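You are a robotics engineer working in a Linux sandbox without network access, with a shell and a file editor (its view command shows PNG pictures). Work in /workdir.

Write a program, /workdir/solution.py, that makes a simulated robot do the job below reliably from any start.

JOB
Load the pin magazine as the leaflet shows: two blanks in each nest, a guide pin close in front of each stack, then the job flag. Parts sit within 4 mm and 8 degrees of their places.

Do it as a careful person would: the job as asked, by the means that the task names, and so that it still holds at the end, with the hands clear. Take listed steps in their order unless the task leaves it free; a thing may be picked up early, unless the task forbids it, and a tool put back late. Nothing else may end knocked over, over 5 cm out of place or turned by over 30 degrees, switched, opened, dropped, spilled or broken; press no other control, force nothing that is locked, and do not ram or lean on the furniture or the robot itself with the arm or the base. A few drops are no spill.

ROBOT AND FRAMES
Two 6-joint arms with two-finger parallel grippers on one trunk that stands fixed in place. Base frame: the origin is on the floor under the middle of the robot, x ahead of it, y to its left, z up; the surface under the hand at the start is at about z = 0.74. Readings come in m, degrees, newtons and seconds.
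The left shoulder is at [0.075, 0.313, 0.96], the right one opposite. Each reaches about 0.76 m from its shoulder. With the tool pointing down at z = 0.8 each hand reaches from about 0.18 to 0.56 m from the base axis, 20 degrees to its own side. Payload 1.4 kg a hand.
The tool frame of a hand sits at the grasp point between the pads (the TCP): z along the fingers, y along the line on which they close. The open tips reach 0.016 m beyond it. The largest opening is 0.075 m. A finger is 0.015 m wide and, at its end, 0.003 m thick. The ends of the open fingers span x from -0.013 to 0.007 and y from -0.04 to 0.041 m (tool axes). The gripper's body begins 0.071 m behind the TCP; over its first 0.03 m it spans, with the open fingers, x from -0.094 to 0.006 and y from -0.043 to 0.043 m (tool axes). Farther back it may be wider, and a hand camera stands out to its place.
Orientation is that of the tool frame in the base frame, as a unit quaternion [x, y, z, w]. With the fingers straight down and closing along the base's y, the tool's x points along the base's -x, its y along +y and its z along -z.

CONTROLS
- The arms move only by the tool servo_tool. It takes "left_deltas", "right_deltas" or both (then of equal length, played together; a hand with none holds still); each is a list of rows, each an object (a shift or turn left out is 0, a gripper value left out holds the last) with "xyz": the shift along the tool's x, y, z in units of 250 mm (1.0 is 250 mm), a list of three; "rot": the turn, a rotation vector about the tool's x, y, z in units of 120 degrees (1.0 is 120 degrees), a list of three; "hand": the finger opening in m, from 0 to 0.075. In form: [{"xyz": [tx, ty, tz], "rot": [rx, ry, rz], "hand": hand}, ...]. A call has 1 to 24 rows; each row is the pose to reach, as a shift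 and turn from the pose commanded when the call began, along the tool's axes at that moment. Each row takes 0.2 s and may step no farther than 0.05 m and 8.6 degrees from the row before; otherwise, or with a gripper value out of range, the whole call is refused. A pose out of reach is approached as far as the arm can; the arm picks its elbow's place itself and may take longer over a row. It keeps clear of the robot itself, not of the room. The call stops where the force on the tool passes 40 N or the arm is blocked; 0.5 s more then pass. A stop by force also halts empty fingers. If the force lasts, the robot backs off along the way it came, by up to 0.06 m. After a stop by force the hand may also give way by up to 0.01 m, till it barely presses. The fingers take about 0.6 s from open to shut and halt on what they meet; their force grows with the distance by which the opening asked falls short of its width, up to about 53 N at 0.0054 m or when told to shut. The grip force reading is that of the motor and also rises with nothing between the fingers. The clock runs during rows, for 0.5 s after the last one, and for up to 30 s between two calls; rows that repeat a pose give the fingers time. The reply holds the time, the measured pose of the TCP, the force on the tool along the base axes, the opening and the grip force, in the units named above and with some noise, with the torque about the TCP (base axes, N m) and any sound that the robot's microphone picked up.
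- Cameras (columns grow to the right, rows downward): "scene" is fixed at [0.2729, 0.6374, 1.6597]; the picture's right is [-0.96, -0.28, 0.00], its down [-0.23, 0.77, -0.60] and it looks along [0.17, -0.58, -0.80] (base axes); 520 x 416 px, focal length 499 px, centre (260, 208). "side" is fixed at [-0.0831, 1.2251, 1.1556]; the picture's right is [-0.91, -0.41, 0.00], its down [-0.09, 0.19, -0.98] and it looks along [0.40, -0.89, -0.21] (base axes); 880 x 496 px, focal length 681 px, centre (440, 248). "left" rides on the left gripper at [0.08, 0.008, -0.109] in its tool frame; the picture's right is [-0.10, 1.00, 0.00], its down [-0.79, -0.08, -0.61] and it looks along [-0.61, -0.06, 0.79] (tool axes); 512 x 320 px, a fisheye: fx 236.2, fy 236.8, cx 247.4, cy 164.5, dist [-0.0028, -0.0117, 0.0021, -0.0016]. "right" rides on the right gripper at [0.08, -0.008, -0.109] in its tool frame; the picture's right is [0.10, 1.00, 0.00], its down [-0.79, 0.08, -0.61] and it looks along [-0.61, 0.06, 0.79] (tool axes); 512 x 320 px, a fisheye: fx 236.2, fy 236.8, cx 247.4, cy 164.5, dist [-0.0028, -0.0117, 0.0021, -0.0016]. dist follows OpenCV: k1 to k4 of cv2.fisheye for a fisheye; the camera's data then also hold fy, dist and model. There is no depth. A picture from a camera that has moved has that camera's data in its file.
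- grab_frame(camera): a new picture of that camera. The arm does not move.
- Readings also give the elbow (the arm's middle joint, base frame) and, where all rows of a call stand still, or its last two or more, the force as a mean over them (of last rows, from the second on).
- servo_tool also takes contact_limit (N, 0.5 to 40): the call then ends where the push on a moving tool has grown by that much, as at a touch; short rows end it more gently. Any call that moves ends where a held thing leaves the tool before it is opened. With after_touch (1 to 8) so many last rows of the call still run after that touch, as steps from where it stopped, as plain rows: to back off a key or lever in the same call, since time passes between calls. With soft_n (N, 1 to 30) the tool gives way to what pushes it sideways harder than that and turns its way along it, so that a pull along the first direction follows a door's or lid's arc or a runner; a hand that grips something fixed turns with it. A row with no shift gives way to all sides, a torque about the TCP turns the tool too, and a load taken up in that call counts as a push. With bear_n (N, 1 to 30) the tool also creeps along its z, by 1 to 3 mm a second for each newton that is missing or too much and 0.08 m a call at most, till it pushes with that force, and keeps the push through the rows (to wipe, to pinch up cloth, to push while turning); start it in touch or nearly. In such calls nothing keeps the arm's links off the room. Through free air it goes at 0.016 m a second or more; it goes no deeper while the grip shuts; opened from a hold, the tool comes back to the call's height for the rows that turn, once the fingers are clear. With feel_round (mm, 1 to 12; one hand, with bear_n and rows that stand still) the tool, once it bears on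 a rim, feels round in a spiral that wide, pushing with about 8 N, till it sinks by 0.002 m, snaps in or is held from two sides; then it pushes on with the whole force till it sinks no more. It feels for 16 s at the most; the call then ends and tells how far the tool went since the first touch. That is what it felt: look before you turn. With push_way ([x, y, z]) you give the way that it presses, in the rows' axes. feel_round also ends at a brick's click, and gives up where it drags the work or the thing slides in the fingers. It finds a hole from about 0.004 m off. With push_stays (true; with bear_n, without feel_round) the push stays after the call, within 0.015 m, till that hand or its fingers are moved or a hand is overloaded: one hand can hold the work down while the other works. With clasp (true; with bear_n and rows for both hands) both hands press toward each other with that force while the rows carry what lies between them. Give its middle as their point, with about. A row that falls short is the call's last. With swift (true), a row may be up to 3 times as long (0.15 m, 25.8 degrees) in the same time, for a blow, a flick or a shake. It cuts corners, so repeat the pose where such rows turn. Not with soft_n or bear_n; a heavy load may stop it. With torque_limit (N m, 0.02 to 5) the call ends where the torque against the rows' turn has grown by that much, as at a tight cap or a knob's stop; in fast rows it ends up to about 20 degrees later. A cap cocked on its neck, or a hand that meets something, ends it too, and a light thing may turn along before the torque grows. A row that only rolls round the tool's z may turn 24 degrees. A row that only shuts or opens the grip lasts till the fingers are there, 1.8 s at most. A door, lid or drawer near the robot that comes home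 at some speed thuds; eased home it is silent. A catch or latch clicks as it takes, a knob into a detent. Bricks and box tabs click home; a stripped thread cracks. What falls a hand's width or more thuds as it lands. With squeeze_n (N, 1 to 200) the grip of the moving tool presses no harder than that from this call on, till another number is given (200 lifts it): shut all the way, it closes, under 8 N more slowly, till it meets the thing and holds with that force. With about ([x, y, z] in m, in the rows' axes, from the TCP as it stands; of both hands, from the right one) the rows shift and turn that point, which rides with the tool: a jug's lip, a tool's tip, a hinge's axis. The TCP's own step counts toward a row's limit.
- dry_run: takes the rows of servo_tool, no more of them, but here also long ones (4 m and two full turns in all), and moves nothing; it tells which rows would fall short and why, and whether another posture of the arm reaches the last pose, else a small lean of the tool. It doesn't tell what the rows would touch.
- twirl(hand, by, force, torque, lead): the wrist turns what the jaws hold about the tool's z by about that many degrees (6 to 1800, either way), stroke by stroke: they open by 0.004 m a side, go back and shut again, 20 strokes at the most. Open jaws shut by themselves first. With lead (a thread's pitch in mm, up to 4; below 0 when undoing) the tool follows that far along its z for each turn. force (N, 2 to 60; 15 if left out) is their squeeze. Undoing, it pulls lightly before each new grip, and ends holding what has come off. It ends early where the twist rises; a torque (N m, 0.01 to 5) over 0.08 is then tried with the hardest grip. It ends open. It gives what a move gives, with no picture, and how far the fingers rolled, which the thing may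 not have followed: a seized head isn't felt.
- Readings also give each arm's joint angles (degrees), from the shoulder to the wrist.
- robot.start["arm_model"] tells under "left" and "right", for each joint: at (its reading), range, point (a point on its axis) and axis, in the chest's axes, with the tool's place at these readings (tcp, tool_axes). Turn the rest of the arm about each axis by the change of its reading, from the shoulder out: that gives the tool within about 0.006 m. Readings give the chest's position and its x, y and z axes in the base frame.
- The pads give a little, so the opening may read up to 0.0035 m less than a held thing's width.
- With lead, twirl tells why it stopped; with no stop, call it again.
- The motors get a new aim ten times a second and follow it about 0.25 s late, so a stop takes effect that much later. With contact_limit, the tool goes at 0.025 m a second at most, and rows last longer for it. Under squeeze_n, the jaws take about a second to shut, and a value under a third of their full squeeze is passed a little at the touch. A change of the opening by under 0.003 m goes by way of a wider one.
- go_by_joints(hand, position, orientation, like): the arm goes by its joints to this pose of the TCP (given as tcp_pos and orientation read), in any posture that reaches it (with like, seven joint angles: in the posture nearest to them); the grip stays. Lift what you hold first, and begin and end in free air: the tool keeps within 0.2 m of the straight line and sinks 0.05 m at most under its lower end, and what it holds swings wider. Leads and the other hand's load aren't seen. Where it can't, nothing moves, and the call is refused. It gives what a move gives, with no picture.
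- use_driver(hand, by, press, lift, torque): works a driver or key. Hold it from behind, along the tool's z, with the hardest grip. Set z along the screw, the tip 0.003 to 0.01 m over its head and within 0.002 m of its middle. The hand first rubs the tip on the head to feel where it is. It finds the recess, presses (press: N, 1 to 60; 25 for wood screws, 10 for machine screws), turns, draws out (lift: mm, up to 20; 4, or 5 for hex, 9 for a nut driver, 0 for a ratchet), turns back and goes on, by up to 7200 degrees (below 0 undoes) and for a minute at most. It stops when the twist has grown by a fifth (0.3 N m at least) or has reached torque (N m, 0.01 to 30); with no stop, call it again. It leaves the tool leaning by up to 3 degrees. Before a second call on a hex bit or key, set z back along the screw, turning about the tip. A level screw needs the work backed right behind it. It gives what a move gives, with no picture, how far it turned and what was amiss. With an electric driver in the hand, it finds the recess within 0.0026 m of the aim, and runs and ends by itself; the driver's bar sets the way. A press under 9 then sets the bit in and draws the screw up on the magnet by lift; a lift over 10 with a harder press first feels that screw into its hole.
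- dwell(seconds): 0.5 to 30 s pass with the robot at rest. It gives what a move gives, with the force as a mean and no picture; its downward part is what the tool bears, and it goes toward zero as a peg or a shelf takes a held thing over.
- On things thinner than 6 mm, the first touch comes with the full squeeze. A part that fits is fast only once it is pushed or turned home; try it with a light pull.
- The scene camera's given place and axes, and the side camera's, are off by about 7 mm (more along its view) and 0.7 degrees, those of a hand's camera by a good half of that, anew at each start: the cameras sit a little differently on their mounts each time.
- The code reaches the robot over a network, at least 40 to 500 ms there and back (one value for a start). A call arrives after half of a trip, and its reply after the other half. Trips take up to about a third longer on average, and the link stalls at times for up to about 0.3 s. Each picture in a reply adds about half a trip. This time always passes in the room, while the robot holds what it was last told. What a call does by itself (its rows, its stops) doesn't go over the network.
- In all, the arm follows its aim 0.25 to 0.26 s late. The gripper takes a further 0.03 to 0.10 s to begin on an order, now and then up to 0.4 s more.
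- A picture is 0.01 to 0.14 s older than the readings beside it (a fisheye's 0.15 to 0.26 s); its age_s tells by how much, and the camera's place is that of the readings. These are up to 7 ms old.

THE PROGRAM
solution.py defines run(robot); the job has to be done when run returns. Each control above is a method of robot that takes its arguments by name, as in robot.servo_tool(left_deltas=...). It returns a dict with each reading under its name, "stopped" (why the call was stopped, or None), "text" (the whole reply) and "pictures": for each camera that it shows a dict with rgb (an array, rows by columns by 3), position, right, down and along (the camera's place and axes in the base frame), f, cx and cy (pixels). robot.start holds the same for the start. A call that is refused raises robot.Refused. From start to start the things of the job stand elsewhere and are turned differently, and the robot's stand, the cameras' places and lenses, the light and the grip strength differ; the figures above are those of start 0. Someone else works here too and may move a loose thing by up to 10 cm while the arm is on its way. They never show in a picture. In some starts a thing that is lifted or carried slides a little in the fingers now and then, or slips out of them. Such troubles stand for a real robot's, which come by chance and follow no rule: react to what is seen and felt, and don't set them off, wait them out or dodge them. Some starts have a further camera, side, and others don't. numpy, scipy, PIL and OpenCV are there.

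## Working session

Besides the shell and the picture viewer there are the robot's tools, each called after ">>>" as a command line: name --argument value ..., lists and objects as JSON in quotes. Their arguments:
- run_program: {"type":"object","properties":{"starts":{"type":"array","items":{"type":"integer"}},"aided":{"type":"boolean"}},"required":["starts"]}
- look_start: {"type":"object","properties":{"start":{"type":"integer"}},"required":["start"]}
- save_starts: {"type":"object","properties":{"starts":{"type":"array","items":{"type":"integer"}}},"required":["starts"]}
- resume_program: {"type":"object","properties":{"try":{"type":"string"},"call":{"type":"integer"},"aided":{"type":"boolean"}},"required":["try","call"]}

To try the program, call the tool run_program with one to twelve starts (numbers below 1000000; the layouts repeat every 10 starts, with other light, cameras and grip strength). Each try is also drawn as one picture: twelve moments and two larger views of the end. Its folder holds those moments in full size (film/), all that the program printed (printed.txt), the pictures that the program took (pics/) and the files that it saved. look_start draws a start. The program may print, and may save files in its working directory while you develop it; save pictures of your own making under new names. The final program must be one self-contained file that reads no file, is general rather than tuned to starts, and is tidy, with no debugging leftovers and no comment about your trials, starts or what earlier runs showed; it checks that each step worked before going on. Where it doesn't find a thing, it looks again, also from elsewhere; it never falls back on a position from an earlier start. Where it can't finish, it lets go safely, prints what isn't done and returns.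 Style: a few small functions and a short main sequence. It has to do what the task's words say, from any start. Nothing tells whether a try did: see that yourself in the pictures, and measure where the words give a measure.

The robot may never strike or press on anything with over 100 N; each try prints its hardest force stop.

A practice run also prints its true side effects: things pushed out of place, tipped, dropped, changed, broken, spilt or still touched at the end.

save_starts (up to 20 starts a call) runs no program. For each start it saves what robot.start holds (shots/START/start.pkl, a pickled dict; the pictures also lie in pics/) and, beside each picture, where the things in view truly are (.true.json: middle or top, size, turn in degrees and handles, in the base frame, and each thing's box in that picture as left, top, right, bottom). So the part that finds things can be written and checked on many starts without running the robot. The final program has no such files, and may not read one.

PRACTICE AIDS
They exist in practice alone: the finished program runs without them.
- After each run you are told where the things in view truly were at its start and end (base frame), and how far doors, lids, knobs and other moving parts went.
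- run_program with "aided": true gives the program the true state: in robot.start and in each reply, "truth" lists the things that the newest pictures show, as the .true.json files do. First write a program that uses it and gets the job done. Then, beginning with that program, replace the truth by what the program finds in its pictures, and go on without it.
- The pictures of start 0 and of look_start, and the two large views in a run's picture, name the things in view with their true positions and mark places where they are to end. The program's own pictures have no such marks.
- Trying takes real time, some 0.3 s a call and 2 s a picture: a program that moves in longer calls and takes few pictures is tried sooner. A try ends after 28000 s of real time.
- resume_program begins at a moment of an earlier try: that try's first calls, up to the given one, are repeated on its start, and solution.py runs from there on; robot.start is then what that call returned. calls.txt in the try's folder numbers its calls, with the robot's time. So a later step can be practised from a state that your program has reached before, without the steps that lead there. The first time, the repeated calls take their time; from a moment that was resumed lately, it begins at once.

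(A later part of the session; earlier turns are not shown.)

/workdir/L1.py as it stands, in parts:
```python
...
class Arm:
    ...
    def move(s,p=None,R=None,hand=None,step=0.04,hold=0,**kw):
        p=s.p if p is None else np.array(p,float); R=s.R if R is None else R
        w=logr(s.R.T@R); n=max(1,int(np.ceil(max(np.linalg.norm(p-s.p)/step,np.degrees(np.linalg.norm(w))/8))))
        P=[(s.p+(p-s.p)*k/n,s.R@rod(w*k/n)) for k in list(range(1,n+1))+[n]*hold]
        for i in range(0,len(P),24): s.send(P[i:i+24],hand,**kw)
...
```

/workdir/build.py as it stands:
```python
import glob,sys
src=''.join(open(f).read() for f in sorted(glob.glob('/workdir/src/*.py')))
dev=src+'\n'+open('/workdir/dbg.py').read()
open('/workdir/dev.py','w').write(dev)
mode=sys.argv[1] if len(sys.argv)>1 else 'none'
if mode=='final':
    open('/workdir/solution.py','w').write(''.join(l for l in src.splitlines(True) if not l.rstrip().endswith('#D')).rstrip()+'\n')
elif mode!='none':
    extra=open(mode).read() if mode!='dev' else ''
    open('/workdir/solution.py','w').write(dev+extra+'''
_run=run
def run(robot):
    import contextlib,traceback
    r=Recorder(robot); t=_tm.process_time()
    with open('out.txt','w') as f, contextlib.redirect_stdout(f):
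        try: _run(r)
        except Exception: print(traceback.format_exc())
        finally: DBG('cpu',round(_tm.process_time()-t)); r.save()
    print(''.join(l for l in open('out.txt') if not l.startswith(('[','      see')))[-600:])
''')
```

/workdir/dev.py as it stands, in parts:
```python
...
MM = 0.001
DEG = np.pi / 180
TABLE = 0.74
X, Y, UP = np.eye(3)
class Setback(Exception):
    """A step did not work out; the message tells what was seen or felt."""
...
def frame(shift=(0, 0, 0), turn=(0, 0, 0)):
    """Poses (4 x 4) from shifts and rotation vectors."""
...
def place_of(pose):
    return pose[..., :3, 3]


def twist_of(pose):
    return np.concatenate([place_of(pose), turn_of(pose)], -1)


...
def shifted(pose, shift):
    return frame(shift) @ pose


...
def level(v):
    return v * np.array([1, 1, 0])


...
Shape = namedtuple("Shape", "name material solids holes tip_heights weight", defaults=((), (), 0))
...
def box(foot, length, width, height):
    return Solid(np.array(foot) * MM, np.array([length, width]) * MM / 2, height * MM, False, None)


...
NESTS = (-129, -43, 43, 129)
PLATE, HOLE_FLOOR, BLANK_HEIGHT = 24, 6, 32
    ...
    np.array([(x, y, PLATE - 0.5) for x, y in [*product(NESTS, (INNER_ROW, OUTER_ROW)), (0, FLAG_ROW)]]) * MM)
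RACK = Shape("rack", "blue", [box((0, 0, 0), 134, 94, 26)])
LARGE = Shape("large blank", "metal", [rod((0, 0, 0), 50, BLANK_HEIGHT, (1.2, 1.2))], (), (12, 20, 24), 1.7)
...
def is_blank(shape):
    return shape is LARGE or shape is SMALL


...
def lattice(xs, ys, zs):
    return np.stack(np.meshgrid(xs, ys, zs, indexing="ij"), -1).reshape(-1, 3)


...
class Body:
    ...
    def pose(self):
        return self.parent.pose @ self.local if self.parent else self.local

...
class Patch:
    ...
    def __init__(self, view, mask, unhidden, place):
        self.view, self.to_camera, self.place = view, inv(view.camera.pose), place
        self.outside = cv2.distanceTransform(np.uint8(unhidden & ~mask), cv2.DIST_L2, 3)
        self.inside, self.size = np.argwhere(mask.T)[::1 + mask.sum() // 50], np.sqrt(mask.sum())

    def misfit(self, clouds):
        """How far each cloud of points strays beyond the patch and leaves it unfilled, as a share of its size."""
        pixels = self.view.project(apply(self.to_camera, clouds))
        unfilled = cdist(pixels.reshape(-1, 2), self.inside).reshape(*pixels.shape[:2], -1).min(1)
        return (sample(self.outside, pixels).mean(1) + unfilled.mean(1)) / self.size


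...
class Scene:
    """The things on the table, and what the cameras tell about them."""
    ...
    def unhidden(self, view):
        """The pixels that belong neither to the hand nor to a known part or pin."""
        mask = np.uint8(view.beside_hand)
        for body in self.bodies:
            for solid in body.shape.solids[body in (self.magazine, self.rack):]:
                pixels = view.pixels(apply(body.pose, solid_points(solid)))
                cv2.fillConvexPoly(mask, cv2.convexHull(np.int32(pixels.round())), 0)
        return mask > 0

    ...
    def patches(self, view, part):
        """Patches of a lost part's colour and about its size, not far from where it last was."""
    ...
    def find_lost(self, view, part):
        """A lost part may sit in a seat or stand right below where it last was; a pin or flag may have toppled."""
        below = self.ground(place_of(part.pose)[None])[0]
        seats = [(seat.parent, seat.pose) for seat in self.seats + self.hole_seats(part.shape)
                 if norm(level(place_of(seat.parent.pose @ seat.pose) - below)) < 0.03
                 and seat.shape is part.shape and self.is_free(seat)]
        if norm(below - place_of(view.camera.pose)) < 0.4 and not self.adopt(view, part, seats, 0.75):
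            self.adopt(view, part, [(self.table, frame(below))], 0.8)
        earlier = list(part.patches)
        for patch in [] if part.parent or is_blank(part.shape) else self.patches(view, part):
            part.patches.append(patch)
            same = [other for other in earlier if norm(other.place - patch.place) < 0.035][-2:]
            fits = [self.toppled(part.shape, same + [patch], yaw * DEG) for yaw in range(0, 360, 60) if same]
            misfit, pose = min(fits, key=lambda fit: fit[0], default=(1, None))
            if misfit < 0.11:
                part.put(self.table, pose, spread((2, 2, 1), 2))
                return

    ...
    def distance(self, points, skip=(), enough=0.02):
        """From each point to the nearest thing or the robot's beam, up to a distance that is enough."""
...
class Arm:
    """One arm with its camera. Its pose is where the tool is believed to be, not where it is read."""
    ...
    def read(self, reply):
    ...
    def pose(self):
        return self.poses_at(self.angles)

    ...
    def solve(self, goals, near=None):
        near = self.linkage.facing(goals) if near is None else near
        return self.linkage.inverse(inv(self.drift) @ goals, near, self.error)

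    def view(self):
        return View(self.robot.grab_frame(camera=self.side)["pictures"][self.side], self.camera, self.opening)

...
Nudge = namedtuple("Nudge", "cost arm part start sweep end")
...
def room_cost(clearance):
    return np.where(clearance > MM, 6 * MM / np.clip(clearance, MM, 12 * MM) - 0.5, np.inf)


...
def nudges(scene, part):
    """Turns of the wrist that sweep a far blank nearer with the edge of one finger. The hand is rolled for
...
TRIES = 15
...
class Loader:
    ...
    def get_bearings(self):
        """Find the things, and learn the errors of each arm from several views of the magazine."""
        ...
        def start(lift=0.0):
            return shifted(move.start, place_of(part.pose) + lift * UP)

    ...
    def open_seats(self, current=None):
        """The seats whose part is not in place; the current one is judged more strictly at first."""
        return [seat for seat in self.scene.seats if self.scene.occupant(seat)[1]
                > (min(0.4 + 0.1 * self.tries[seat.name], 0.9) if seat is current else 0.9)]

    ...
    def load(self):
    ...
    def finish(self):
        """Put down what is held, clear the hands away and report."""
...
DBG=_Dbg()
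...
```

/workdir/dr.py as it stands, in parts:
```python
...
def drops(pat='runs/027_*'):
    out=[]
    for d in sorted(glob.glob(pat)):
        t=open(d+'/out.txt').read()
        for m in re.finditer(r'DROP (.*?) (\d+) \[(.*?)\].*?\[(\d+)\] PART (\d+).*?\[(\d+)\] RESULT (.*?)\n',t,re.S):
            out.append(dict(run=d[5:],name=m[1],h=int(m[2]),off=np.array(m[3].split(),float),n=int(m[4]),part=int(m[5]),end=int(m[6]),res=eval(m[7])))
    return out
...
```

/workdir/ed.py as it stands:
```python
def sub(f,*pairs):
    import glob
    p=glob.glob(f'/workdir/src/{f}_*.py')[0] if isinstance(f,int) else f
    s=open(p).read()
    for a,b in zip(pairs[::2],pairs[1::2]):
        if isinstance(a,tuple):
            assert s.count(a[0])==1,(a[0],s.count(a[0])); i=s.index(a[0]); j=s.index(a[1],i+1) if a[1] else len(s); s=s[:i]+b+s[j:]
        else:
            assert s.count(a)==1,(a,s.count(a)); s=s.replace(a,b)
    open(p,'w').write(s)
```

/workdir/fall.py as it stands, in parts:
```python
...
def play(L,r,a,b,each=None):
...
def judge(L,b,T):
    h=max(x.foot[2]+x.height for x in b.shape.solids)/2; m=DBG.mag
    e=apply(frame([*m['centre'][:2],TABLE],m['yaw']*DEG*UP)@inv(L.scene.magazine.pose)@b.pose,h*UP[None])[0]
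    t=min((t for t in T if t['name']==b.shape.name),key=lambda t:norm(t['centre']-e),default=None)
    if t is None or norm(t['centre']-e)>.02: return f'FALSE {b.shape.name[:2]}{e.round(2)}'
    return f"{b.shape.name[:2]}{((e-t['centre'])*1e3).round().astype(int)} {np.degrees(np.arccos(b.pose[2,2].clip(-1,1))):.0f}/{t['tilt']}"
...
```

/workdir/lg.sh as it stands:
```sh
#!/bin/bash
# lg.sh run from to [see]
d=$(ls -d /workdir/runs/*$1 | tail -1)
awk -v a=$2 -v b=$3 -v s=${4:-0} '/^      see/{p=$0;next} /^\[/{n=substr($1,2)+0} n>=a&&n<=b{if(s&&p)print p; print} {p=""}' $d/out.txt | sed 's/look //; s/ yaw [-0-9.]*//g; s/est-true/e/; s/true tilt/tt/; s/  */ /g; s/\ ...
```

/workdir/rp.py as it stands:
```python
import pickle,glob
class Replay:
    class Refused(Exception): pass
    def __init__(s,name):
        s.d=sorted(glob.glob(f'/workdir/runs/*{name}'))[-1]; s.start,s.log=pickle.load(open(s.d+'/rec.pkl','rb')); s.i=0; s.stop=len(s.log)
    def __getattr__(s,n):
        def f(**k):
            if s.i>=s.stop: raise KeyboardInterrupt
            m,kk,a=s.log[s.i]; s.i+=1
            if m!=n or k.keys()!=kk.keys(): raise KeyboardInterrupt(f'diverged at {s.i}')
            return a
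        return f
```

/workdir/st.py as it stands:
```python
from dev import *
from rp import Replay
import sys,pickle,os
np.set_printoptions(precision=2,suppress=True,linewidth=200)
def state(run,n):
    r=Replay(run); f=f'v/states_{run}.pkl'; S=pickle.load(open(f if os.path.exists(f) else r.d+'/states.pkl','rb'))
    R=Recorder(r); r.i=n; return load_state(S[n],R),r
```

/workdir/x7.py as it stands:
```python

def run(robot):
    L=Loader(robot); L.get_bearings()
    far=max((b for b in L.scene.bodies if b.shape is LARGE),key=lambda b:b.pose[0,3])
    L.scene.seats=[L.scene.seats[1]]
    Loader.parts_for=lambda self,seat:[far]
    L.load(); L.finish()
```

```bash
cd /workdir && export OMP_NUM_THREADS=1 OPENBLAS_NUM_THREADS=1; python - <<'E'
from ed import sub
sub(4,'(-1, 1), (-5, 0, 8, 16))','(-1, 1), (-7, -3, 1, 5, 13))',
'lattice(np.arange(5, 18, 2) * MM, [-side * (radius + 5 * MM)], [19 * MM])','lattice(np.arange(7, 20, 2) * MM, [-side * (radius + 14 * MM)], [17 * MM])',
'np.arange(0, 21, 2) * -side','np.arange(0, 25, 2) * -side',
'''(10 * MM, -side * 5 * MM, 0)))) + TABLE * UP''','''(10 * MM, -side * 14 * MM, 0)))) + TABLE * UP''',
'''                   scene.distance(passed + 0.01 * UP, [part], 0.05).min() - radius)
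        yield Nudge(costs.min() + room_cost(room - 3 * MM), arm, part, start, sweep, frame(passed[-1]))''',
'''                   scene.distance(passed[2:] + 0.01 * UP, [part], 0.05).min() - radius)
        astray = abs(abs(passed[-1, 1]) - OPEN_LANE) / 0.05
        yield Nudge(costs.min() + room_cost(room - 3 * MM) + astray, arm, part, start, sweep, frame(passed[-1]))''',
'''RELAY_COST = 4
''','''OPEN_LANE = 0.45  # this far to the side, a nudged blank is clear of both the leaflet and the table's end
RELAY_COST = 4
''')
E
python build.py none; python - <<'E'
from st import *
for run,n in (('033_start84',160),('033_start84',174),('033_start84',258),('032_start74',53),('032_start74',66)):
    L,r=state(run,n); sc=L.scene; arm=sc.arms[1]
    p=max((b for b in sc.bodies if b.shape is LARGE),key=lambda b:b.pose[0,3]); print(run,n,place_of(p.pose))
    for m in sorted(nudges(sc,p),key=lambda m:m.cost)[:3]:
        print('  ',round(m.cost,1),place_of(m.end-p.pose)/MM,round((norm(level(place_of(m.end))-arm.linkage.base)-norm(level(place_of(p.pose))-arm.linkage.base))/MM),arm.solve(shifted(m.start,place_of(p.pose)))/DEG)
E
python ov.py 033_start82 340,449,452,462; ./lg.sh 033_start82 336 376 1 400 | grep -o "<[^>]*>\|^\[[0-9]*\]" | tr '\n' ' '
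```

```text
033_start84 160 [ 0.79 -0.39  0.74]
   16.5 [-24.97 -53.76   0.  ] -16 [ -2.21  96.34  22.51 -14.82  85.88 -61.08]
   16.9 [-28.28 -53.62   0.  ] -20 [ -1.21  97.06  21.02 -14.05  90.76 -60.02]
   17.4 [-31.16 -53.53   0.  ] -23 [ -0.33  97.64  20.   -13.81  94.97 -59.  ]
033_start84 174 [ 0.8  -0.33  0.74]
   20.5 [-24.43  56.69   0.  ] -25 [ -8.85  99.04  20.   -15.33  89.14  84.46]
   21.1 [-27.64  57.36   0.  ] -28 [ -9.83  99.03  20.   -15.29  84.49  83.4 ]
   22.2 [-23.07  61.31   0.  ] -23 [-8.89 94.89 20.92 -4.1  88.94 84.52]
033_start84 258 [ 0.77 -0.23  0.74]
   16.7 [-13.13 -57.74   0.  ] -16 [  9.58  86.03  44.8  -26.52  85.81 -60.8 ]
   17.8 [-28.13 -54.17   0.  ] -31 [ 13.74  94.04  31.39 -20.93  97.69 -83.17]
   18.7 [-12.13 -58.58   0.  ] -15 [  9.64  88.53  31.64  -7.86  85.93 -61.15]
032_start74 53 [ 0.8  -0.38  0.74]
   16.4 [-24.74 -53.88   0.  ] -16 [ -2.26  96.29  22.8  -15.12  85.76 -60.86]
   17.9 [-28.05 -53.77   0.  ] -20 [ -1.26  96.86  21.59 -14.5   90.65 -59.8 ]
   18.6 [-12.03  58.04   0.  ] -16 [-11.04  96.42  22.5  -14.98  90.91  60.06]
032_start74 66 [ 0.78 -0.43  0.74]
   18.0 [-28.6  -51.96   0.  ] -16 [ -6.26  89.96  35.54 -21.9   85.8  -61.24]
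   inf [-23.79 -59.59   0.  ] -10 [ -6.58  92.25  20.     2.93  84.17 -62.71]
   inf [-24.19 -58.85   0.  ] -10 [ -6.08  92.79  20.     0.91  86.89 -60.9 ]
[336] [340] <2:0.112> <2:0.114> <2:0.112> <2:0.112> <2:0.113> <2:0.112> [342] <3:0.117> <3:0.116> <3:0.118> <3:0.117> <3:0.118> <3:0.118> [344] <2:0.256> <2:0.250> <2:0.338> <2:0.258> <2:0.256> <2:0.250> [346] <3:0.120> <3:0.121> <3:0.121> <3:0.121> <3:0.120> <3:0.122> [348] <2:0.335> <2:0.335> <2:0.380> <2:0.338> <2:0.336> <2:0.379> <3:0.268> <3:0.268> <3:0.267> <3:0.267> <3:0.268> <3:0.268> [353] [355] [358] <3:0.298> <3:0.296> <3:0.296> <3:0.297> <3:0.297> <3:0.297> <3:0.256> <3:0.260> <3:0.260> <3:0.258> <3:0.258> <3:0.256> [360] [362] <3:0.114> <3:0.113> <3:0.115> <3:0.114> <3:0.115> <3:0.115> [364] [367] <2:0.365> <2:0.362> <2:0.361> <2:0.361> <2:0.363> <2:0.365> <3:0.223> <3:0.224> <3:0.224> <3:0.226> <3:0.223> <3:0.227> <3:0.176> <3:0.175> <3:0.174> <3:0.174> <3:0.176> <3:0.176> [369] [371] <3:0.326> <3:0.325> <3:0.326> <3:0.325> <3:0.326> <3:0.324> <3:0.199> <3:0.199> <3:0.199> <3:0.198> <3:0.198> <3:0.198> [373] [376] [376] 
```

View /workdir/v/a.png

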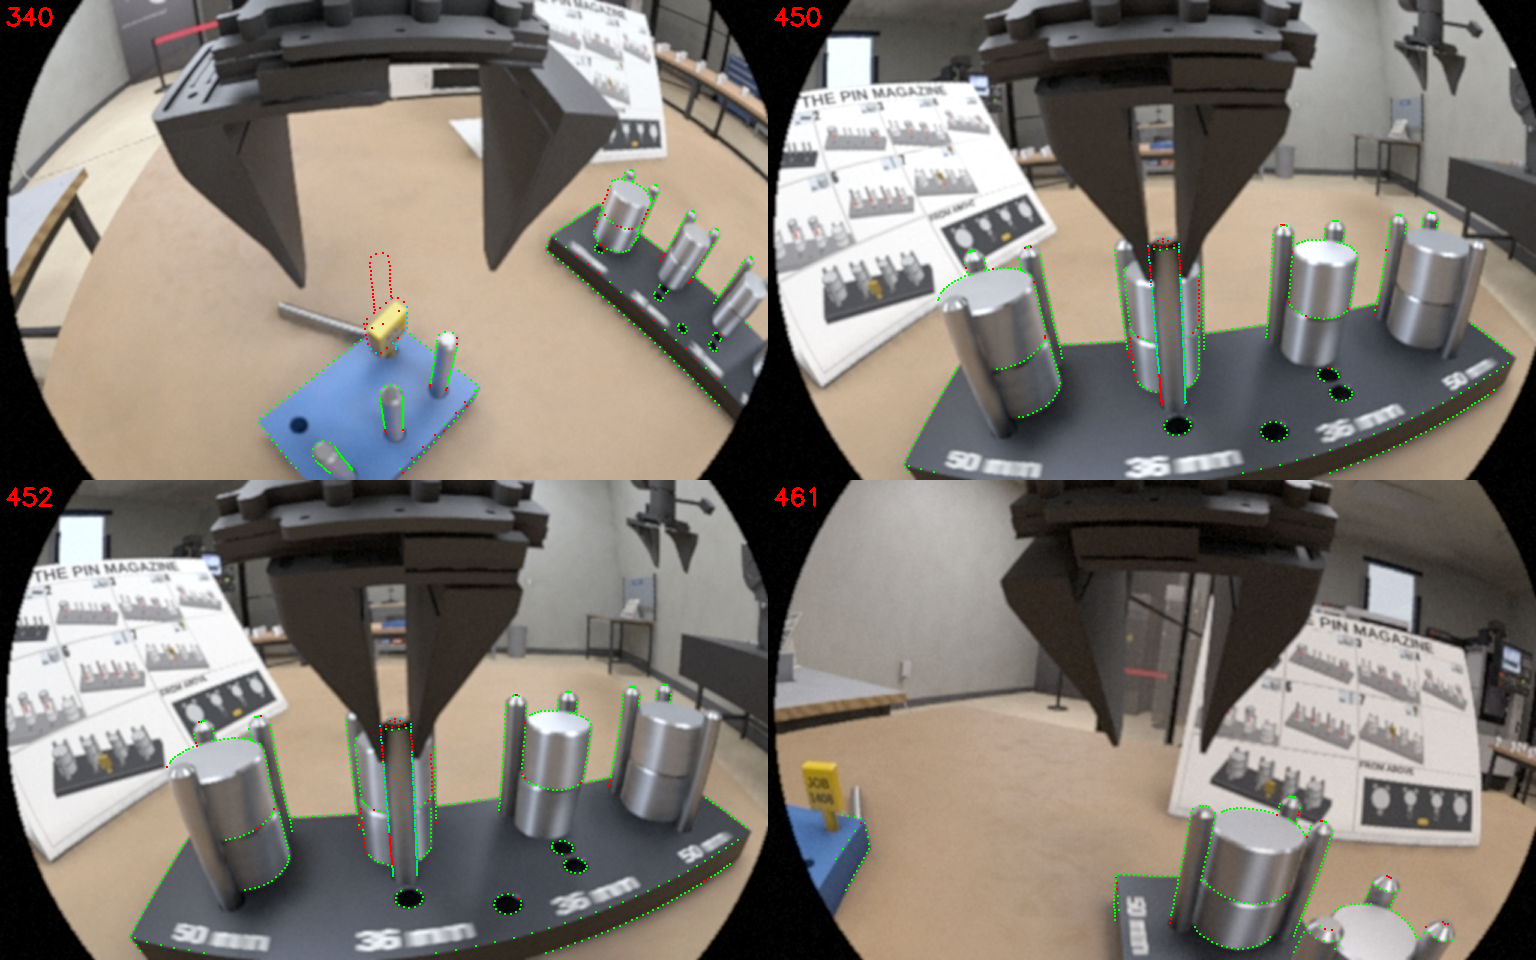

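```bash
cd /workdir && export OMP_NUM_THREADS=1 OPENBLAS_NUM_THREADS=1; cat t32.py; cat fall.py; ls v/*.pkl | head -30
```

```text
from fall import *
x=[x for x in drops() if f"{x['run'][-2:]}:{x['n']}"==sys.argv[1]][0]
DBG.quiet=True
L,r=state(x['run'],x['n']); sc=L.scene; [setattr(b,"patches",[]) for b in sc.things]
b=sc.things[x['part']]; fits=[]
old=Scene.toppled
def top(self,shape,patches,yaw):
    f=old(self,shape,patches,yaw)
    if shape is b.shape: fits.append((f,patches)); print(len(patches),round(yaw/DEG),round(f[0],3),round(np.degrees(np.arccos(f[1][2,2]))),f[1][:3,3])
    return f
Scene.toppled=top
views=[]; os_=Scene.survey
def sv(self,v): views.append((v,inv(v.camera.pose),self.unhidden(v))); os_(self,v)
Scene.survey=sv
play(L,r,x['n'],x['end'])
ims=[]
for v,T,u in views:
    im=v.image.clip(0,255).astype(np.uint8); m=np.uint8(v.colours[b.shape.material]*u*255)[...,None].repeat(3,2)
    for p in b.patches:
        if p.view is v:
            for q in p.inside: m[q[1],q[0]]=(255,0,0)
    if b.parent:
        for q in v.project(apply(T@b.pose,shape_points(b.shape))).round().astype(int): cv2.circle(m,tuple(map(int,q)),0,(0,255,0))
    ims.append(np.hstack([im[::-1,::-1],m[::-1,::-1]]))
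cv2.imwrite('v/a.png',np.vstack(ims)[:,:,::-1])
"passive replay of searches after drops"
from st import *
from dr import drops
import io,contextlib,re,glob,time
def play(L,r,a,b,each=None):
    for i in range(a,b):
        name,k,rep=r.log[i]
        if name=='grab_frame':
            r.i=DBG.n=i
            if k['camera'] in('left','right'):
                L.look(L.arms[k['camera']=='right'])
                if each: each(i+1)
        else:
            for x in L.arms:
                if f'{x.side}_deltas' in k or k.get('hand')==x.side: x.read(rep)
def judge(L,b,T):
    h=max(x.foot[2]+x.height for x in b.shape.solids)/2; m=DBG.mag
    e=apply(frame([*m['centre'][:2],TABLE],m['yaw']*DEG*UP)@inv(L.scene.magazine.pose)@b.pose,h*UP[None])[0]
    t=min((t for t in T if t['name']==b.shape.name),key=lambda t:norm(t['centre']-e),default=None)
    if t is None or norm(t['centre']-e)>.02: return f'FALSE {b.shape.name[:2]}{e.round(2)}'
    return f"{b.shape.name[:2]}{((e-t['centre'])*1e3).round().astype(int)} {np.degrees(np.arccos(b.pose[2,2].clip(-1,1))):.0f}/{t['tilt']}"
if __name__=='__main__':
    DBG.quiet=len(sys.argv)<3; DBG.keep=not DBG.quiet
    for x in drops():
        if not re.search(sys.argv[1],f"{x['run'][-2:]}:{x['n']}"): continue
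        L,r=state(x['run'],x['n']); sc=L.scene; [setattr(b,"patches",[]) for b in sc.things]; miss=sc.missing; when={}; T=[]; t0=time.time()
        def each(n):
            T.extend(DBG.truth)
            for b in miss:
                if b.parent and b not in when: when[b]=len(seen)
            seen.append(n)
        seen=[]; play(L,r,x['n'],x['end'],each)
        print(f"{x['run'][-2:]}:{x['n']}",x['name'][:2],f'{time.time()-t0:.0f}s',' | '.join(f'v{when[b]} '+judge(L,b,T) if b.parent else 'MISS '+b.shape.name[:2] for b in miss),flush=True)
    if DBG.views: cv2.imwrite('v/a.png',np.vstack([DBG.draw(v,2)[160:] for v in DBG.views[-3:]])[:,:,::-1])
v/blank_031_start62.pkl
v/blank_031_start68.pkl
v/blank_031_start72.pkl
v/blank_031_start73.pkl
v/blank_031_start74.pkl
v/blank_031_start75.pkl
v/blank_031_start77.pkl
v/blank_031_start78.pkl
v/cal.pkl
v/mv_014_start23_130.pkl
v/mv_014_start23_254.pkl
v/mv_014_start23_26.pkl
v/mv_014_start23_369.pkl
v/mv_014_start23_477.pkl
v/mv_014_start32_150.pkl
v/mv_014_start32_251.pkl
v/mv_014_start32_29.pkl
v/mv_014_start32_436.pkl
v/mv_014_start32_540.pkl
v/mv_015_start23_304.pkl
v/mv_015_start23_330.pkl
v/mv_015_start23_355.pkl
v/mv_015_start23_382.pkl
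v/mv_015_start23_401.pkl
v/mv_015_start27_434.pkl
v/mv_015_start27_457.pkl
v/mv_015_start27_504.pkl
v/mv_015_start27_532.pkl
v/mv_015_start28_282.pkl
v/mv_015_start28_314.pkl
```

```bash
cd /workdir && export OMP_NUM_THREADS=1 OPENBLAS_NUM_THREADS=1; cat dr.py; python - <<'E'
from ed import sub
sub(1,'''RACK = Shape(''','''LABELS = [box((x, -46, PLATE - 1), 54, 18, 1) for x in NESTS]
RACK = Shape(''')
sub(2,'''"""The pixels that belong neither to the hand nor to a known part or pin."""''','''"""The pixels that belong neither to the hand nor to a known part, pin or label."""''',
'''body.shape.solids[body in (self.magazine, self.rack):]:''','''body.shape.solids[body in (self.magazine, self.rack):] + LABELS * (body is self.magazine):''',
'''        self.view, self.to_camera, self.place = view, inv(view.camera.pose), place
''','''        self.view, self.to_camera, self.eye, self.place = view, inv(view.camera.pose), place_of(view.camera.pose), place
''',
'''    def misfit(self, clouds):''','''    def confirms(self, other):
        return norm(self.place - other.place) < 0.035 and norm(self.eye - other.eye) > 0.04

    def misfit(self, clouds):''',
'if norm(other.place - patch.place) < 0.035][-2:]','if other.confirms(patch)][-2:]')
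E
python build.py none; cat > t40.py <<'E'
from fall import *
DBG.quiet=True
X=[x for x in drops() if 'blank' not in x['name']]+[dict(run='033_start82',n=336,end=376,name='guide pin')]
old=Scene.toppled
for x in X[int(sys.argv[1])::2]:
    L,r=state(x['run'],x['n']); sc=L.scene; T=[t for _,_,a in r.log[x['n']:x['end']] for t in a.get('truth',[]) if t['tilt']>20]; F={}
    def top(self,shape,patches,yaw):
        f=old(self,shape,patches,yaw); k=(DBG.n,id(patches[-1]))
        if f[0]<F.get(k,(.2,))[0]: F[k]=(f[0],shape,f[1],patches)
        return 1,f[1]
    Scene.toppled=top
    play(L,r,x['n'],min(x['end'],x['n']+14)); o=[]
    for k,(m,shape,pose,_) in F.items():
        b=type('B',(),dict(shape=shape,pose=pose)); o.append(f"{m:.3f}"+('F' if 'FALSE' in judge(L,b,T) else ''))
    print(x['run'],x['n'],x['name'][:2],*o,flush=True)
E
timeout 550 python t40.py 0 > v/o1 2>&1 & timeout 550 python t40.py 1 > v/o2 2>&1; wait; cat v/o1 v/o2 | cut -c1-150 | tail -50
```

```text
import glob,re,pickle,numpy as np
def drops(pat='runs/027_*'):
    out=[]
    for d in sorted(glob.glob(pat)):
        t=open(d+'/out.txt').read()
        for m in re.finditer(r'DROP (.*?) (\d+) \[(.*?)\].*?\[(\d+)\] PART (\d+).*?\[(\d+)\] RESULT (.*?)\n',t,re.S):
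            out.append(dict(run=d[5:],name=m[1],h=int(m[2]),off=np.array(m[3].split(),float),n=int(m[4]),part=int(m[5]),end=int(m[6]),res=eval(m[7])))
    return out
if __name__=='__main__':
    import cv2
    seen=set(); ims=[]; cache={}
    for x in drops():
        odd=[r for r in x['res'] if 6<r[2]<174 and (x['run'],tuple(np.round(r[1],2))) not in seen]
        for r in odd: seen.add((x['run'],tuple(np.round(r[1],2))))
        if odd:
            print(x['run'][-2:],x['n'],x['name'],x['h'],x['off'],odd)
            if x['run'] not in cache: cache={x['run']:pickle.load(open(f"runs/{x['run']}/rec.pkl",'rb'))[1]}
            log=cache[x['run']]; i=[i for i in range(x['n'],x['end']) if log[i][0]=='grab_frame'][0]
            im=list(log[i][2]['pictures'].values())[0]['rgb'][::-1,::-1][64:,64:448].copy(); cv2.putText(im,f"{x['run'][-2:]}:{i+1}",(5,25),0,.8,(255,0,0),2); ims.append(im)
    ims+=[ims[0]*0]*(-len(ims)%4)
    cv2.imwrite('v/a.png',np.vstack([np.hstack(ims[i:i+4]) for i in range(0,len(ims),4)])[:,:,::-1])
027_start33 45 jo
027_start33 83 gu
027_start33 120 gu 0.097
027_start35 61 gu 0.050 0.057
027_start35 106 gu 0.046
027_start37 40 jo 0.052 0.049
027_start37 79 gu 0.090 0.051 0.095
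027_start37 116 gu 0.094 0.085 0.080 0.094 0.084 0.079 0.094 0.085 0.079 0.047 0.078 0.099 0.091 0.079 0.098 0.092 0.079 0.099 0.091 0.050
027_start38 61 gu 0.046 0.046
027_start38 99 gu 0.057 0.058
027_start40 42 jo 0.050 0.050
027_start40 80 gu 0.049
027_start40 118 gu 0.068 0.068 0.059 0.070 0.071 0.059
027_start42 64 gu 0.051 0.056
027_start42 102 gu 0.057 0.083 0.059
Traceback (most recent call last):
  File "/workdir/t40.py", line 6, in <module>
    L,r=state(x['run'],x['n']); sc=L.scene; T=[t for _,_,a in r.log[x['n']:x['end']] for t in a.get('truth',[]) if t['tilt']>20]; F={}
        ~~~~~^^^^^^^^^^^^^^^^^
  File "/workdir/st.py", line 7, in state
    R=Recorder(r); r.i=n; return load_state(S[n],R),r
                                            ~^^^
KeyError: 336
027_start33 65 gu
027_start33 101 gu 0.105 0.105
027_start35 42 jo 0.051 0.049
027_start35 86 gu 0.051
027_start35 125 gu 0.147 0.126
027_start37 60 gu 0.055 0.096 0.056
027_start37 97 gu 0.095 0.087 0.095 0.087 0.048 0.084 0.094 0.084 0.095 0.051
027_start38 42 jo 0.047 0.049
027_start38 81 gu 0.050 0.049
027_start38 119 gu 0.094 0.049 0.098
027_start40 61 gu 0.052 0.052
027_start40 99 gu 0.053 0.055
027_start42 45 jo 0.049 0.049
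027_start42 83 gu 0.100 0.082
027_start42 122 gu 0.087 0.091
```

```bash
cd /workdir && python - <<'E'
from ed import sub
sub(2,'misfit < 0.11','misfit < 0.135')
E
python build.py x7.py
```

```text
(no output)
```

>>> run_program --starts '[84,94,14,34]' --aided true

```text
start 84: the program ran to its end; ended at 337 s after 157 calls; force stops 0; side effects: none; picture: runs/034_start84/film.png
truly, at the start (base frame, m): pin magazine middle [0.531, -0.073, 0.789], turned -72.0 degrees; large blank middle [0.506, -0.316, 0.756], turned -86.0 degrees; large blank middle [0.696, -0.495, 0.756], turned -178.0 degrees; small blank middle [0.433, -0.359, 0.756], turned -63.0 degrees; small blank middle [0.717, -0.265, 0.756], turned -21.0 degrees; small blank middle [0.732, -0.188, 0.756], turned -44.0 degrees; small blank middle [0.523, -0.412, 0.756], turned -21.0 degrees; large blank middle [0.797, -0.378, 0.756], turned 13.0 degrees; large blank middle [0.687, -0.419, 0.756], turned 16.0 degrees; guide pin middle [0.466, 0.303, 0.792], turned -100.0 degrees; guide pin middle [0.458, 0.259, 0.792], turned -100.0 degrees; guide pin middle [0.45, 0.214, 0.792], turned -100.0 degrees; guide pin middle [0.515, 0.294, 0.792], turned -100.0 degrees; job flag middle [0.499, 0.205, 0.781], turned -100.0 degrees; pin rack middle [0.482, 0.254, 0.753], turned -100.0 degrees
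truly, at the end (base frame, m): pin magazine middle [0.531, -0.073, 0.789], turned -72.0 degrees; large blank middle [0.506, -0.316, 0.756], turned -86.0 degrees; large blank middle [0.381, -0.046, 0.756], turned -98.0 degrees; small blank middle [0.433, -0.359, 0.756], turned -63.0 degrees; small blank middle [0.717, -0.265, 0.756], turned -21.0 degrees; small blank middle [0.732, -0.188, 0.756], turned -44.0 degrees; small blank middle [0.523, -0.412, 0.756], turned -21.0 degrees; large blank middle [0.582, -0.192, 0.78], turned 51.0 degrees; large blank middle [0.303, 0.205, 0.756], turned 116.0 degrees; guide pin middle [0.466, 0.303, 0.792], turned -100.0 degrees; guide pin middle [0.458, 0.259, 0.792], turned -100.0 degrees; guide pin middle [0.45, 0.214, 0.792], turned -100.0 degrees; guide pin middle [0.515, 0.294, 0.792], turned -100.0 degrees; job flag middle [0.499, 0.205, 0.781], turned -100.0 degrees
The magazine is loaded.

start 94: the program ran to its end; ended at 440 s after 167 calls; force stops 0; side effects: none; picture: runs/034_start94/film.png
truly, at the start (base frame, m): pin magazine middle [0.531, -0.073, 0.789], turned -72.0 degrees; large blank middle [0.506, -0.316, 0.756], turned -86.0 degrees; large blank middle [0.696, -0.495, 0.756], turned -178.0 degrees; small blank middle [0.433, -0.359, 0.756], turned -63.0 degrees; small blank middle [0.717, -0.265, 0.756], turned -21.0 degrees; small blank middle [0.732, -0.188, 0.756], turned -44.0 degrees; small blank middle [0.523, -0.412, 0.756], turned -21.0 degrees; large blank middle [0.797, -0.378, 0.756], turned 13.0 degrees; large blank middle [0.687, -0.419, 0.756], turned 16.0 degrees; guide pin middle [0.466, 0.303, 0.792], turned -100.0 degrees; guide pin middle [0.458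, 0.259, 0.792], turned -100.0 degrees; guide pin middle [0.45, 0.214, 0.792], turned -100.0 degrees; guide pin middle [0.515, 0.294, 0.792], turned -100.0 degrees; job flag middle [0.499, 0.205, 0.781], turned -100.0 degrees; pin rack middle [0.482, 0.254, 0.753], turned -100.0 degrees
truly, at the end (base frame, m): pin magazine middle [0.531, -0.073, 0.789], turned -72.0 degrees; large blank middle [0.506, -0.316, 0.756], turned -86.0 degrees; large blank middle [0.366, 0.003, 0.756], turned -112.0 degrees; small blank middle [0.433, -0.359, 0.756], turned -63.0 degrees; small blank middle [0.716, -0.265, 0.756], turned -21.0 degrees; small blank middle [0.732, -0.188, 0.756], turned -44.0 degrees; small blank middle [0.523, -0.412, 0.756], turned -21.0 degrees; large blank middle [0.582, -0.192, 0.78], turned 56.0 degrees; large blank middle [0.288, 0.102, 0.756], turned 107.0 degrees; guide pin middle [0.466, 0.303, 0.792], turned -100.0 degrees; guide pin middle [0.458, 0.259, 0.792], turned -100.0 degrees; guide pin middle [0.45, 0.214, 0.792], turned -100.0 degrees; guide pin middle [0.515, 0.294, 0.792], turned -100.0 degrees; job flag middle [0.499, 0.205, 0.781], turned -100.0 degrees
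Setback: the right arm stopped: stopped in row 8 (right hand): the held thing left the tool; the commanded pose is now the measured one.
Setback: the large blank is no longer between the fingers.
The magazine is loaded.

start 14: the program ran to its end; ended at 351 s after 155 calls; force stops 0; side effects: none; picture: runs/034_start14/film.png
truly, at the start (base frame, m): pin magazine middle [0.531, -0.073, 0.789], turned -72.0 degrees; large blank middle [0.506, -0.316, 0.756], turned -86.0 degrees; large blank middle [0.696, -0.495, 0.756], turned -178.0 degrees; small blank middle [0.433, -0.359, 0.756], turned -63.0 degrees; small blank middle [0.717, -0.265, 0.756], turned -21.0 degrees; small blank middle [0.732, -0.188, 0.756], turned -44.0 degrees; small blank middle [0.523, -0.412, 0.756], turned -21.0 degrees; large blank middle [0.797, -0.378, 0.756], turned 13.0 degrees; large blank middle [0.687, -0.419, 0.756], turned 16.0 degrees; guide pin middle [0.466, 0.303, 0.792], turned -100.0 degrees; guide pin middle [0.458, 0.259, 0.792], turned -100.0 degrees; guide pin middle [0.45, 0.214, 0.792], turned -100.0 degrees; guide pin middle [0.515, 0.294, 0.792], turned -100.0 degrees; job flag middle [0.499, 0.205, 0.781], turned -100.0 degrees; pin rack middle [0.482, 0.254, 0.753], turned -100.0 degrees
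truly, at the end (base frame, m): pin magazine middle [0.531, -0.073, 0.789], turned -72.0 degrees; large blank middle [0.506, -0.316, 0.756], turned -86.0 degrees; large blank middle [0.296, 0.01, 0.756], turned -78.0 degrees; small blank middle [0.433, -0.359, 0.756], turned -63.0 degrees; small blank middle [0.717, -0.265, 0.756], turned -21.0 degrees; small blank middle [0.732, -0.188, 0.756], turned -44.0 degrees; small blank middle [0.523, -0.412, 0.756], turned -21.0 degrees; large blank middle [0.582, -0.192, 0.78], turned 50.0 degrees; large blank middle [0.293, 0.21, 0.756], turned 117.0 degrees; guide pin middle [0.466, 0.303, 0.792], turned -100.0 degrees; guide pin middle [0.458, 0.259, 0.792], turned -100.0 degrees; guide pin middle [0.45, 0.214, 0.792], turned -100.0 degrees; guide pin middle [0.515, 0.294, 0.792], turned -100.0 degrees; job flag middle [0.499, 0.205, 0.781], turned -100.0 degrees
The magazine is loaded.

start 34: the program ran to its end; ended at 364 s after 150 calls; force stops 0; side effects: none; picture: runs/034_start34/film.png
truly, at the start (base frame, m): pin magazine middle [0.531, -0.073, 0.789], turned -72.0 degrees; large blank middle [0.506, -0.316, 0.756], turned -86.0 degrees; large blank middle [0.696, -0.495, 0.756], turned -178.0 degrees; small blank middle [0.433, -0.359, 0.756], turned -63.0 degrees; small blank middle [0.717, -0.265, 0.756], turned -21.0 degrees; small blank middle [0.732, -0.188, 0.756], turned -44.0 degrees; small blank middle [0.523, -0.412, 0.756], turned -21.0 degrees; large blank middle [0.797, -0.378, 0.756], turned 13.0 degrees; large blank middle [0.687, -0.419, 0.756], turned 16.0 degrees; guide pin middle [0.466, 0.303, 0.792], turned -100.0 degrees; guide pin middle [0.458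, 0.259, 0.792], turned -100.0 degrees; guide pin middle [0.45, 0.214, 0.792], turned -100.0 degrees; guide pin middle [0.515, 0.294, 0.792], turned -100.0 degrees; job flag middle [0.499, 0.205, 0.781], turned -100.0 degrees; pin rack middle [0.482, 0.254, 0.753], turned -100.0 degrees
truly, at the end (base frame, m): pin magazine middle [0.531, -0.073, 0.789], turned -72.0 degrees; large blank middle [0.506, -0.316, 0.756], turned -86.0 degrees; large blank middle [0.37, -0.138, 0.756], turned -88.0 degrees; small blank middle [0.433, -0.359, 0.756], turned -63.0 degrees; small blank middle [0.717, -0.265, 0.756], turned -21.0 degrees; small blank middle [0.732, -0.188, 0.756], turned -44.0 degrees; small blank middle [0.523, -0.412, 0.756], turned -21.0 degrees; large blank middle [0.582, -0.192, 0.78], turned 56.0 degrees; large blank middle [0.292, 0.211, 0.756], turned 116.0 degrees; guide pin middle [0.466, 0.303, 0.792], turned -100.0 degrees; guide pin middle [0.458, 0.259, 0.792], turned -100.0 degrees; guide pin middle [0.45, 0.214, 0.792], turned -100.0 degrees; guide pin middle [0.515, 0.294, 0.792], turned -100.0 degrees; job flag middle [0.499, 0.205, 0.781], turned -100.0 degrees
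The magazine is loaded.
```

```bash
cd /workdir && for s in 84 94 14 34; do echo == $s; grep -E "nudged|SETB|MOVE|LOST" runs/034_start$s/out.txt | awk -F'[][]' '$2+0>20' | sed 's/  */ /g; s/ off .*//' | cut -c1-120; done
```

```text
== 84
[29] MOVE a free spot right 4.2 pitch 45 spin -20 tip [-1.4 0. 12. ]
[57] MOVE nudge right 16.5 pitch 78 roll -58 [-24.9 -53.8 0. ]
[68] nudged [ 9.6 -1. 0. ]
[68] MOVE nudge right 17.7 pitch 78 roll -58 [-31.8 -49.8 0. ]
[78] nudged [7. 2. 0.]
[78] MOVE a free spot right 4.6 pitch 52 spin -20 tip [-0.5 0. 12. ]
[108] MOVE nudge right 12.6 pitch 78 roll 58 [-12.6 57. 0. ]
[118] nudged [ 4.6 -3.4 0. ]
[118] MOVE the lower blank of nest 4 right 3.7 pitch 59 spin 0 tip [ 0.6 0. 20. ]
== 94
[27] MOVE a free spot right 4.2 pitch 45 spin -30 tip [-1.4 0. 12. ]
[51] MOVE nudge right 16.5 pitch 78 roll -58 [-24.7 -53.9 0. ]
[64] nudged [ 9.8 -1. 0. ]
[64] MOVE nudge right 17.9 pitch 78 roll -58 [-34.1 -49. 0. ]
[75] nudged [9.5 0.5 0. ]
[75] MOVE a free spot right 4.4 pitch 52 spin -30 tip [-0.5 0. 12. ]
[86] SETBACK work_on the right arm stopped: stopped in row 8 (right hand): the held thing left the tool; the commanded p
[87] SETBACK grip the large blank is no longer between the fingers
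[92] MOVE a free spot right 4.6 pitch 52 spin -30 tip [-0.5 0. 12. ]
[119] MOVE nudge right 12.8 pitch 78 roll 58 [-9.7 57.9 0. ]
[129] nudged [ 5.7 -1.5 0. ]
[129] MOVE the lower blank of nest 4 right 3.0 pitch 59 spin 0 tip [ 0.6 0. 20. ]
== 14
[28] MOVE a free spot right 4.2 pitch 45 spin -20 tip [-1.4 0. 12. ]
[54] MOVE nudge right 16.5 pitch 78 roll -58 [-25.1 -53.7 0. ]
[67] nudged [10.5 -1.4 0. ]
[67] MOVE nudge right 18.1 pitch 78 roll -58 [-32. -49.6 0. ]
[78] nudged [ 6.7 -1.4 0. ]
[78] MOVE a free spot right 4.4 pitch 52 spin 0 tip [-0.5 0. 12. ]
[106] MOVE nudge right 13.1 pitch 78 roll 58 [-9. 58. 0.]
[116] nudged [ 4.2 -5.1 0. ]
[116] MOVE the lower blank of nest 4 right 3.7 pitch 59 spin 0 tip [ 0.6 0. 20. ]
== 34
[28] MOVE a free spot right 4.3 pitch 45 spin -20 tip [-1.4 0. 12. ]
[52] MOVE nudge right 16.4 pitch 78 roll -58 [-25.1 -53.7 0. ]
[64] nudged [10.6 -0.2 0. ]
[64] MOVE nudge right 16.7 pitch 78 roll -58 [-32. -49.6 0. ]
[75] nudged [5. 0.7 0. ]
[75] MOVE a free spot right 4.5 pitch 52 spin -10 tip [-0.5 0. 12. ]
[103] MOVE nudge right 12.0 pitch 78 roll 58 [-9.2 58. 0. ]
[112] nudged [ 5.3 -2. 0. ]
[112] MOVE the lower blank of nest 4 right 3.8 pitch 56 spin 0 tip [ 0.1 0. 20. ]
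```

```bash
cd /workdir && cat > x8.py <<'E'

_bring=Loader.bring; _dropped=Counter(); _send=Arm.send; TRIES=7
def bring(self, move, stand_off, hover):
    arm=move.arm; name=move.seat.name; rnd=self.rnd
    if not _dropped[name] and 'free' not in name:
        _dropped[name]+=1
        if rnd.random()<SHARE[is_blank(move.part.shape)]:
            calls=[]
            def send(s,aims,**hand):
                calls.append(1)
                if len(calls)<3: return _send(s,aims,**hand)
                Arm.send=_send; k=int(rnd.integers(0,min(len(aims)-2,20))); chunk=np.array((aims+aims[-1:]*3)[:k+3])
                rows=[{"xyz":(t[:3]/.25).tolist(),"rot":(t[3:]/(120*DEG)).tolist()} for t in twist_of(inv(s.aim)@chunk)]
                rows[k]['hand']=s.opening+.005
                s.read(s.robot.servo_tool(**{f'{s.side}_deltas':rows})); s.aim=chunk[-1]
                DBG('DROP',name,k,len(aims),place_of(s.pose)*1e3)
                raise Setback('dropped')
            Arm.send=send
    try: _bring(self,move,stand_off,hover)
    finally: Arm.send=_send
Loader.bring=bring
SHARE=(.4,1)
def run(robot):
    L=Loader(robot); L.rnd=np.random.default_rng(int(robot.start['pictures']['left']['rgb'].sum())); L.get_bearings()
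    for _ in range(3):
        L.load()
        if not L.open_seats(): break
        s=L.open_seats()[0]; DBG('SETBACK GAVE UP',s.name)
        L.scene.seats=[x for x in L.scene.seats if x is not s and not('lower' in s.name and x.name==s.name.replace('lower','upper'))]
    L.finish()
E
sed -i 's/\[-600:\]/[-200:]/' build.py; python build.py x8.py
```

```text
(no output)
```

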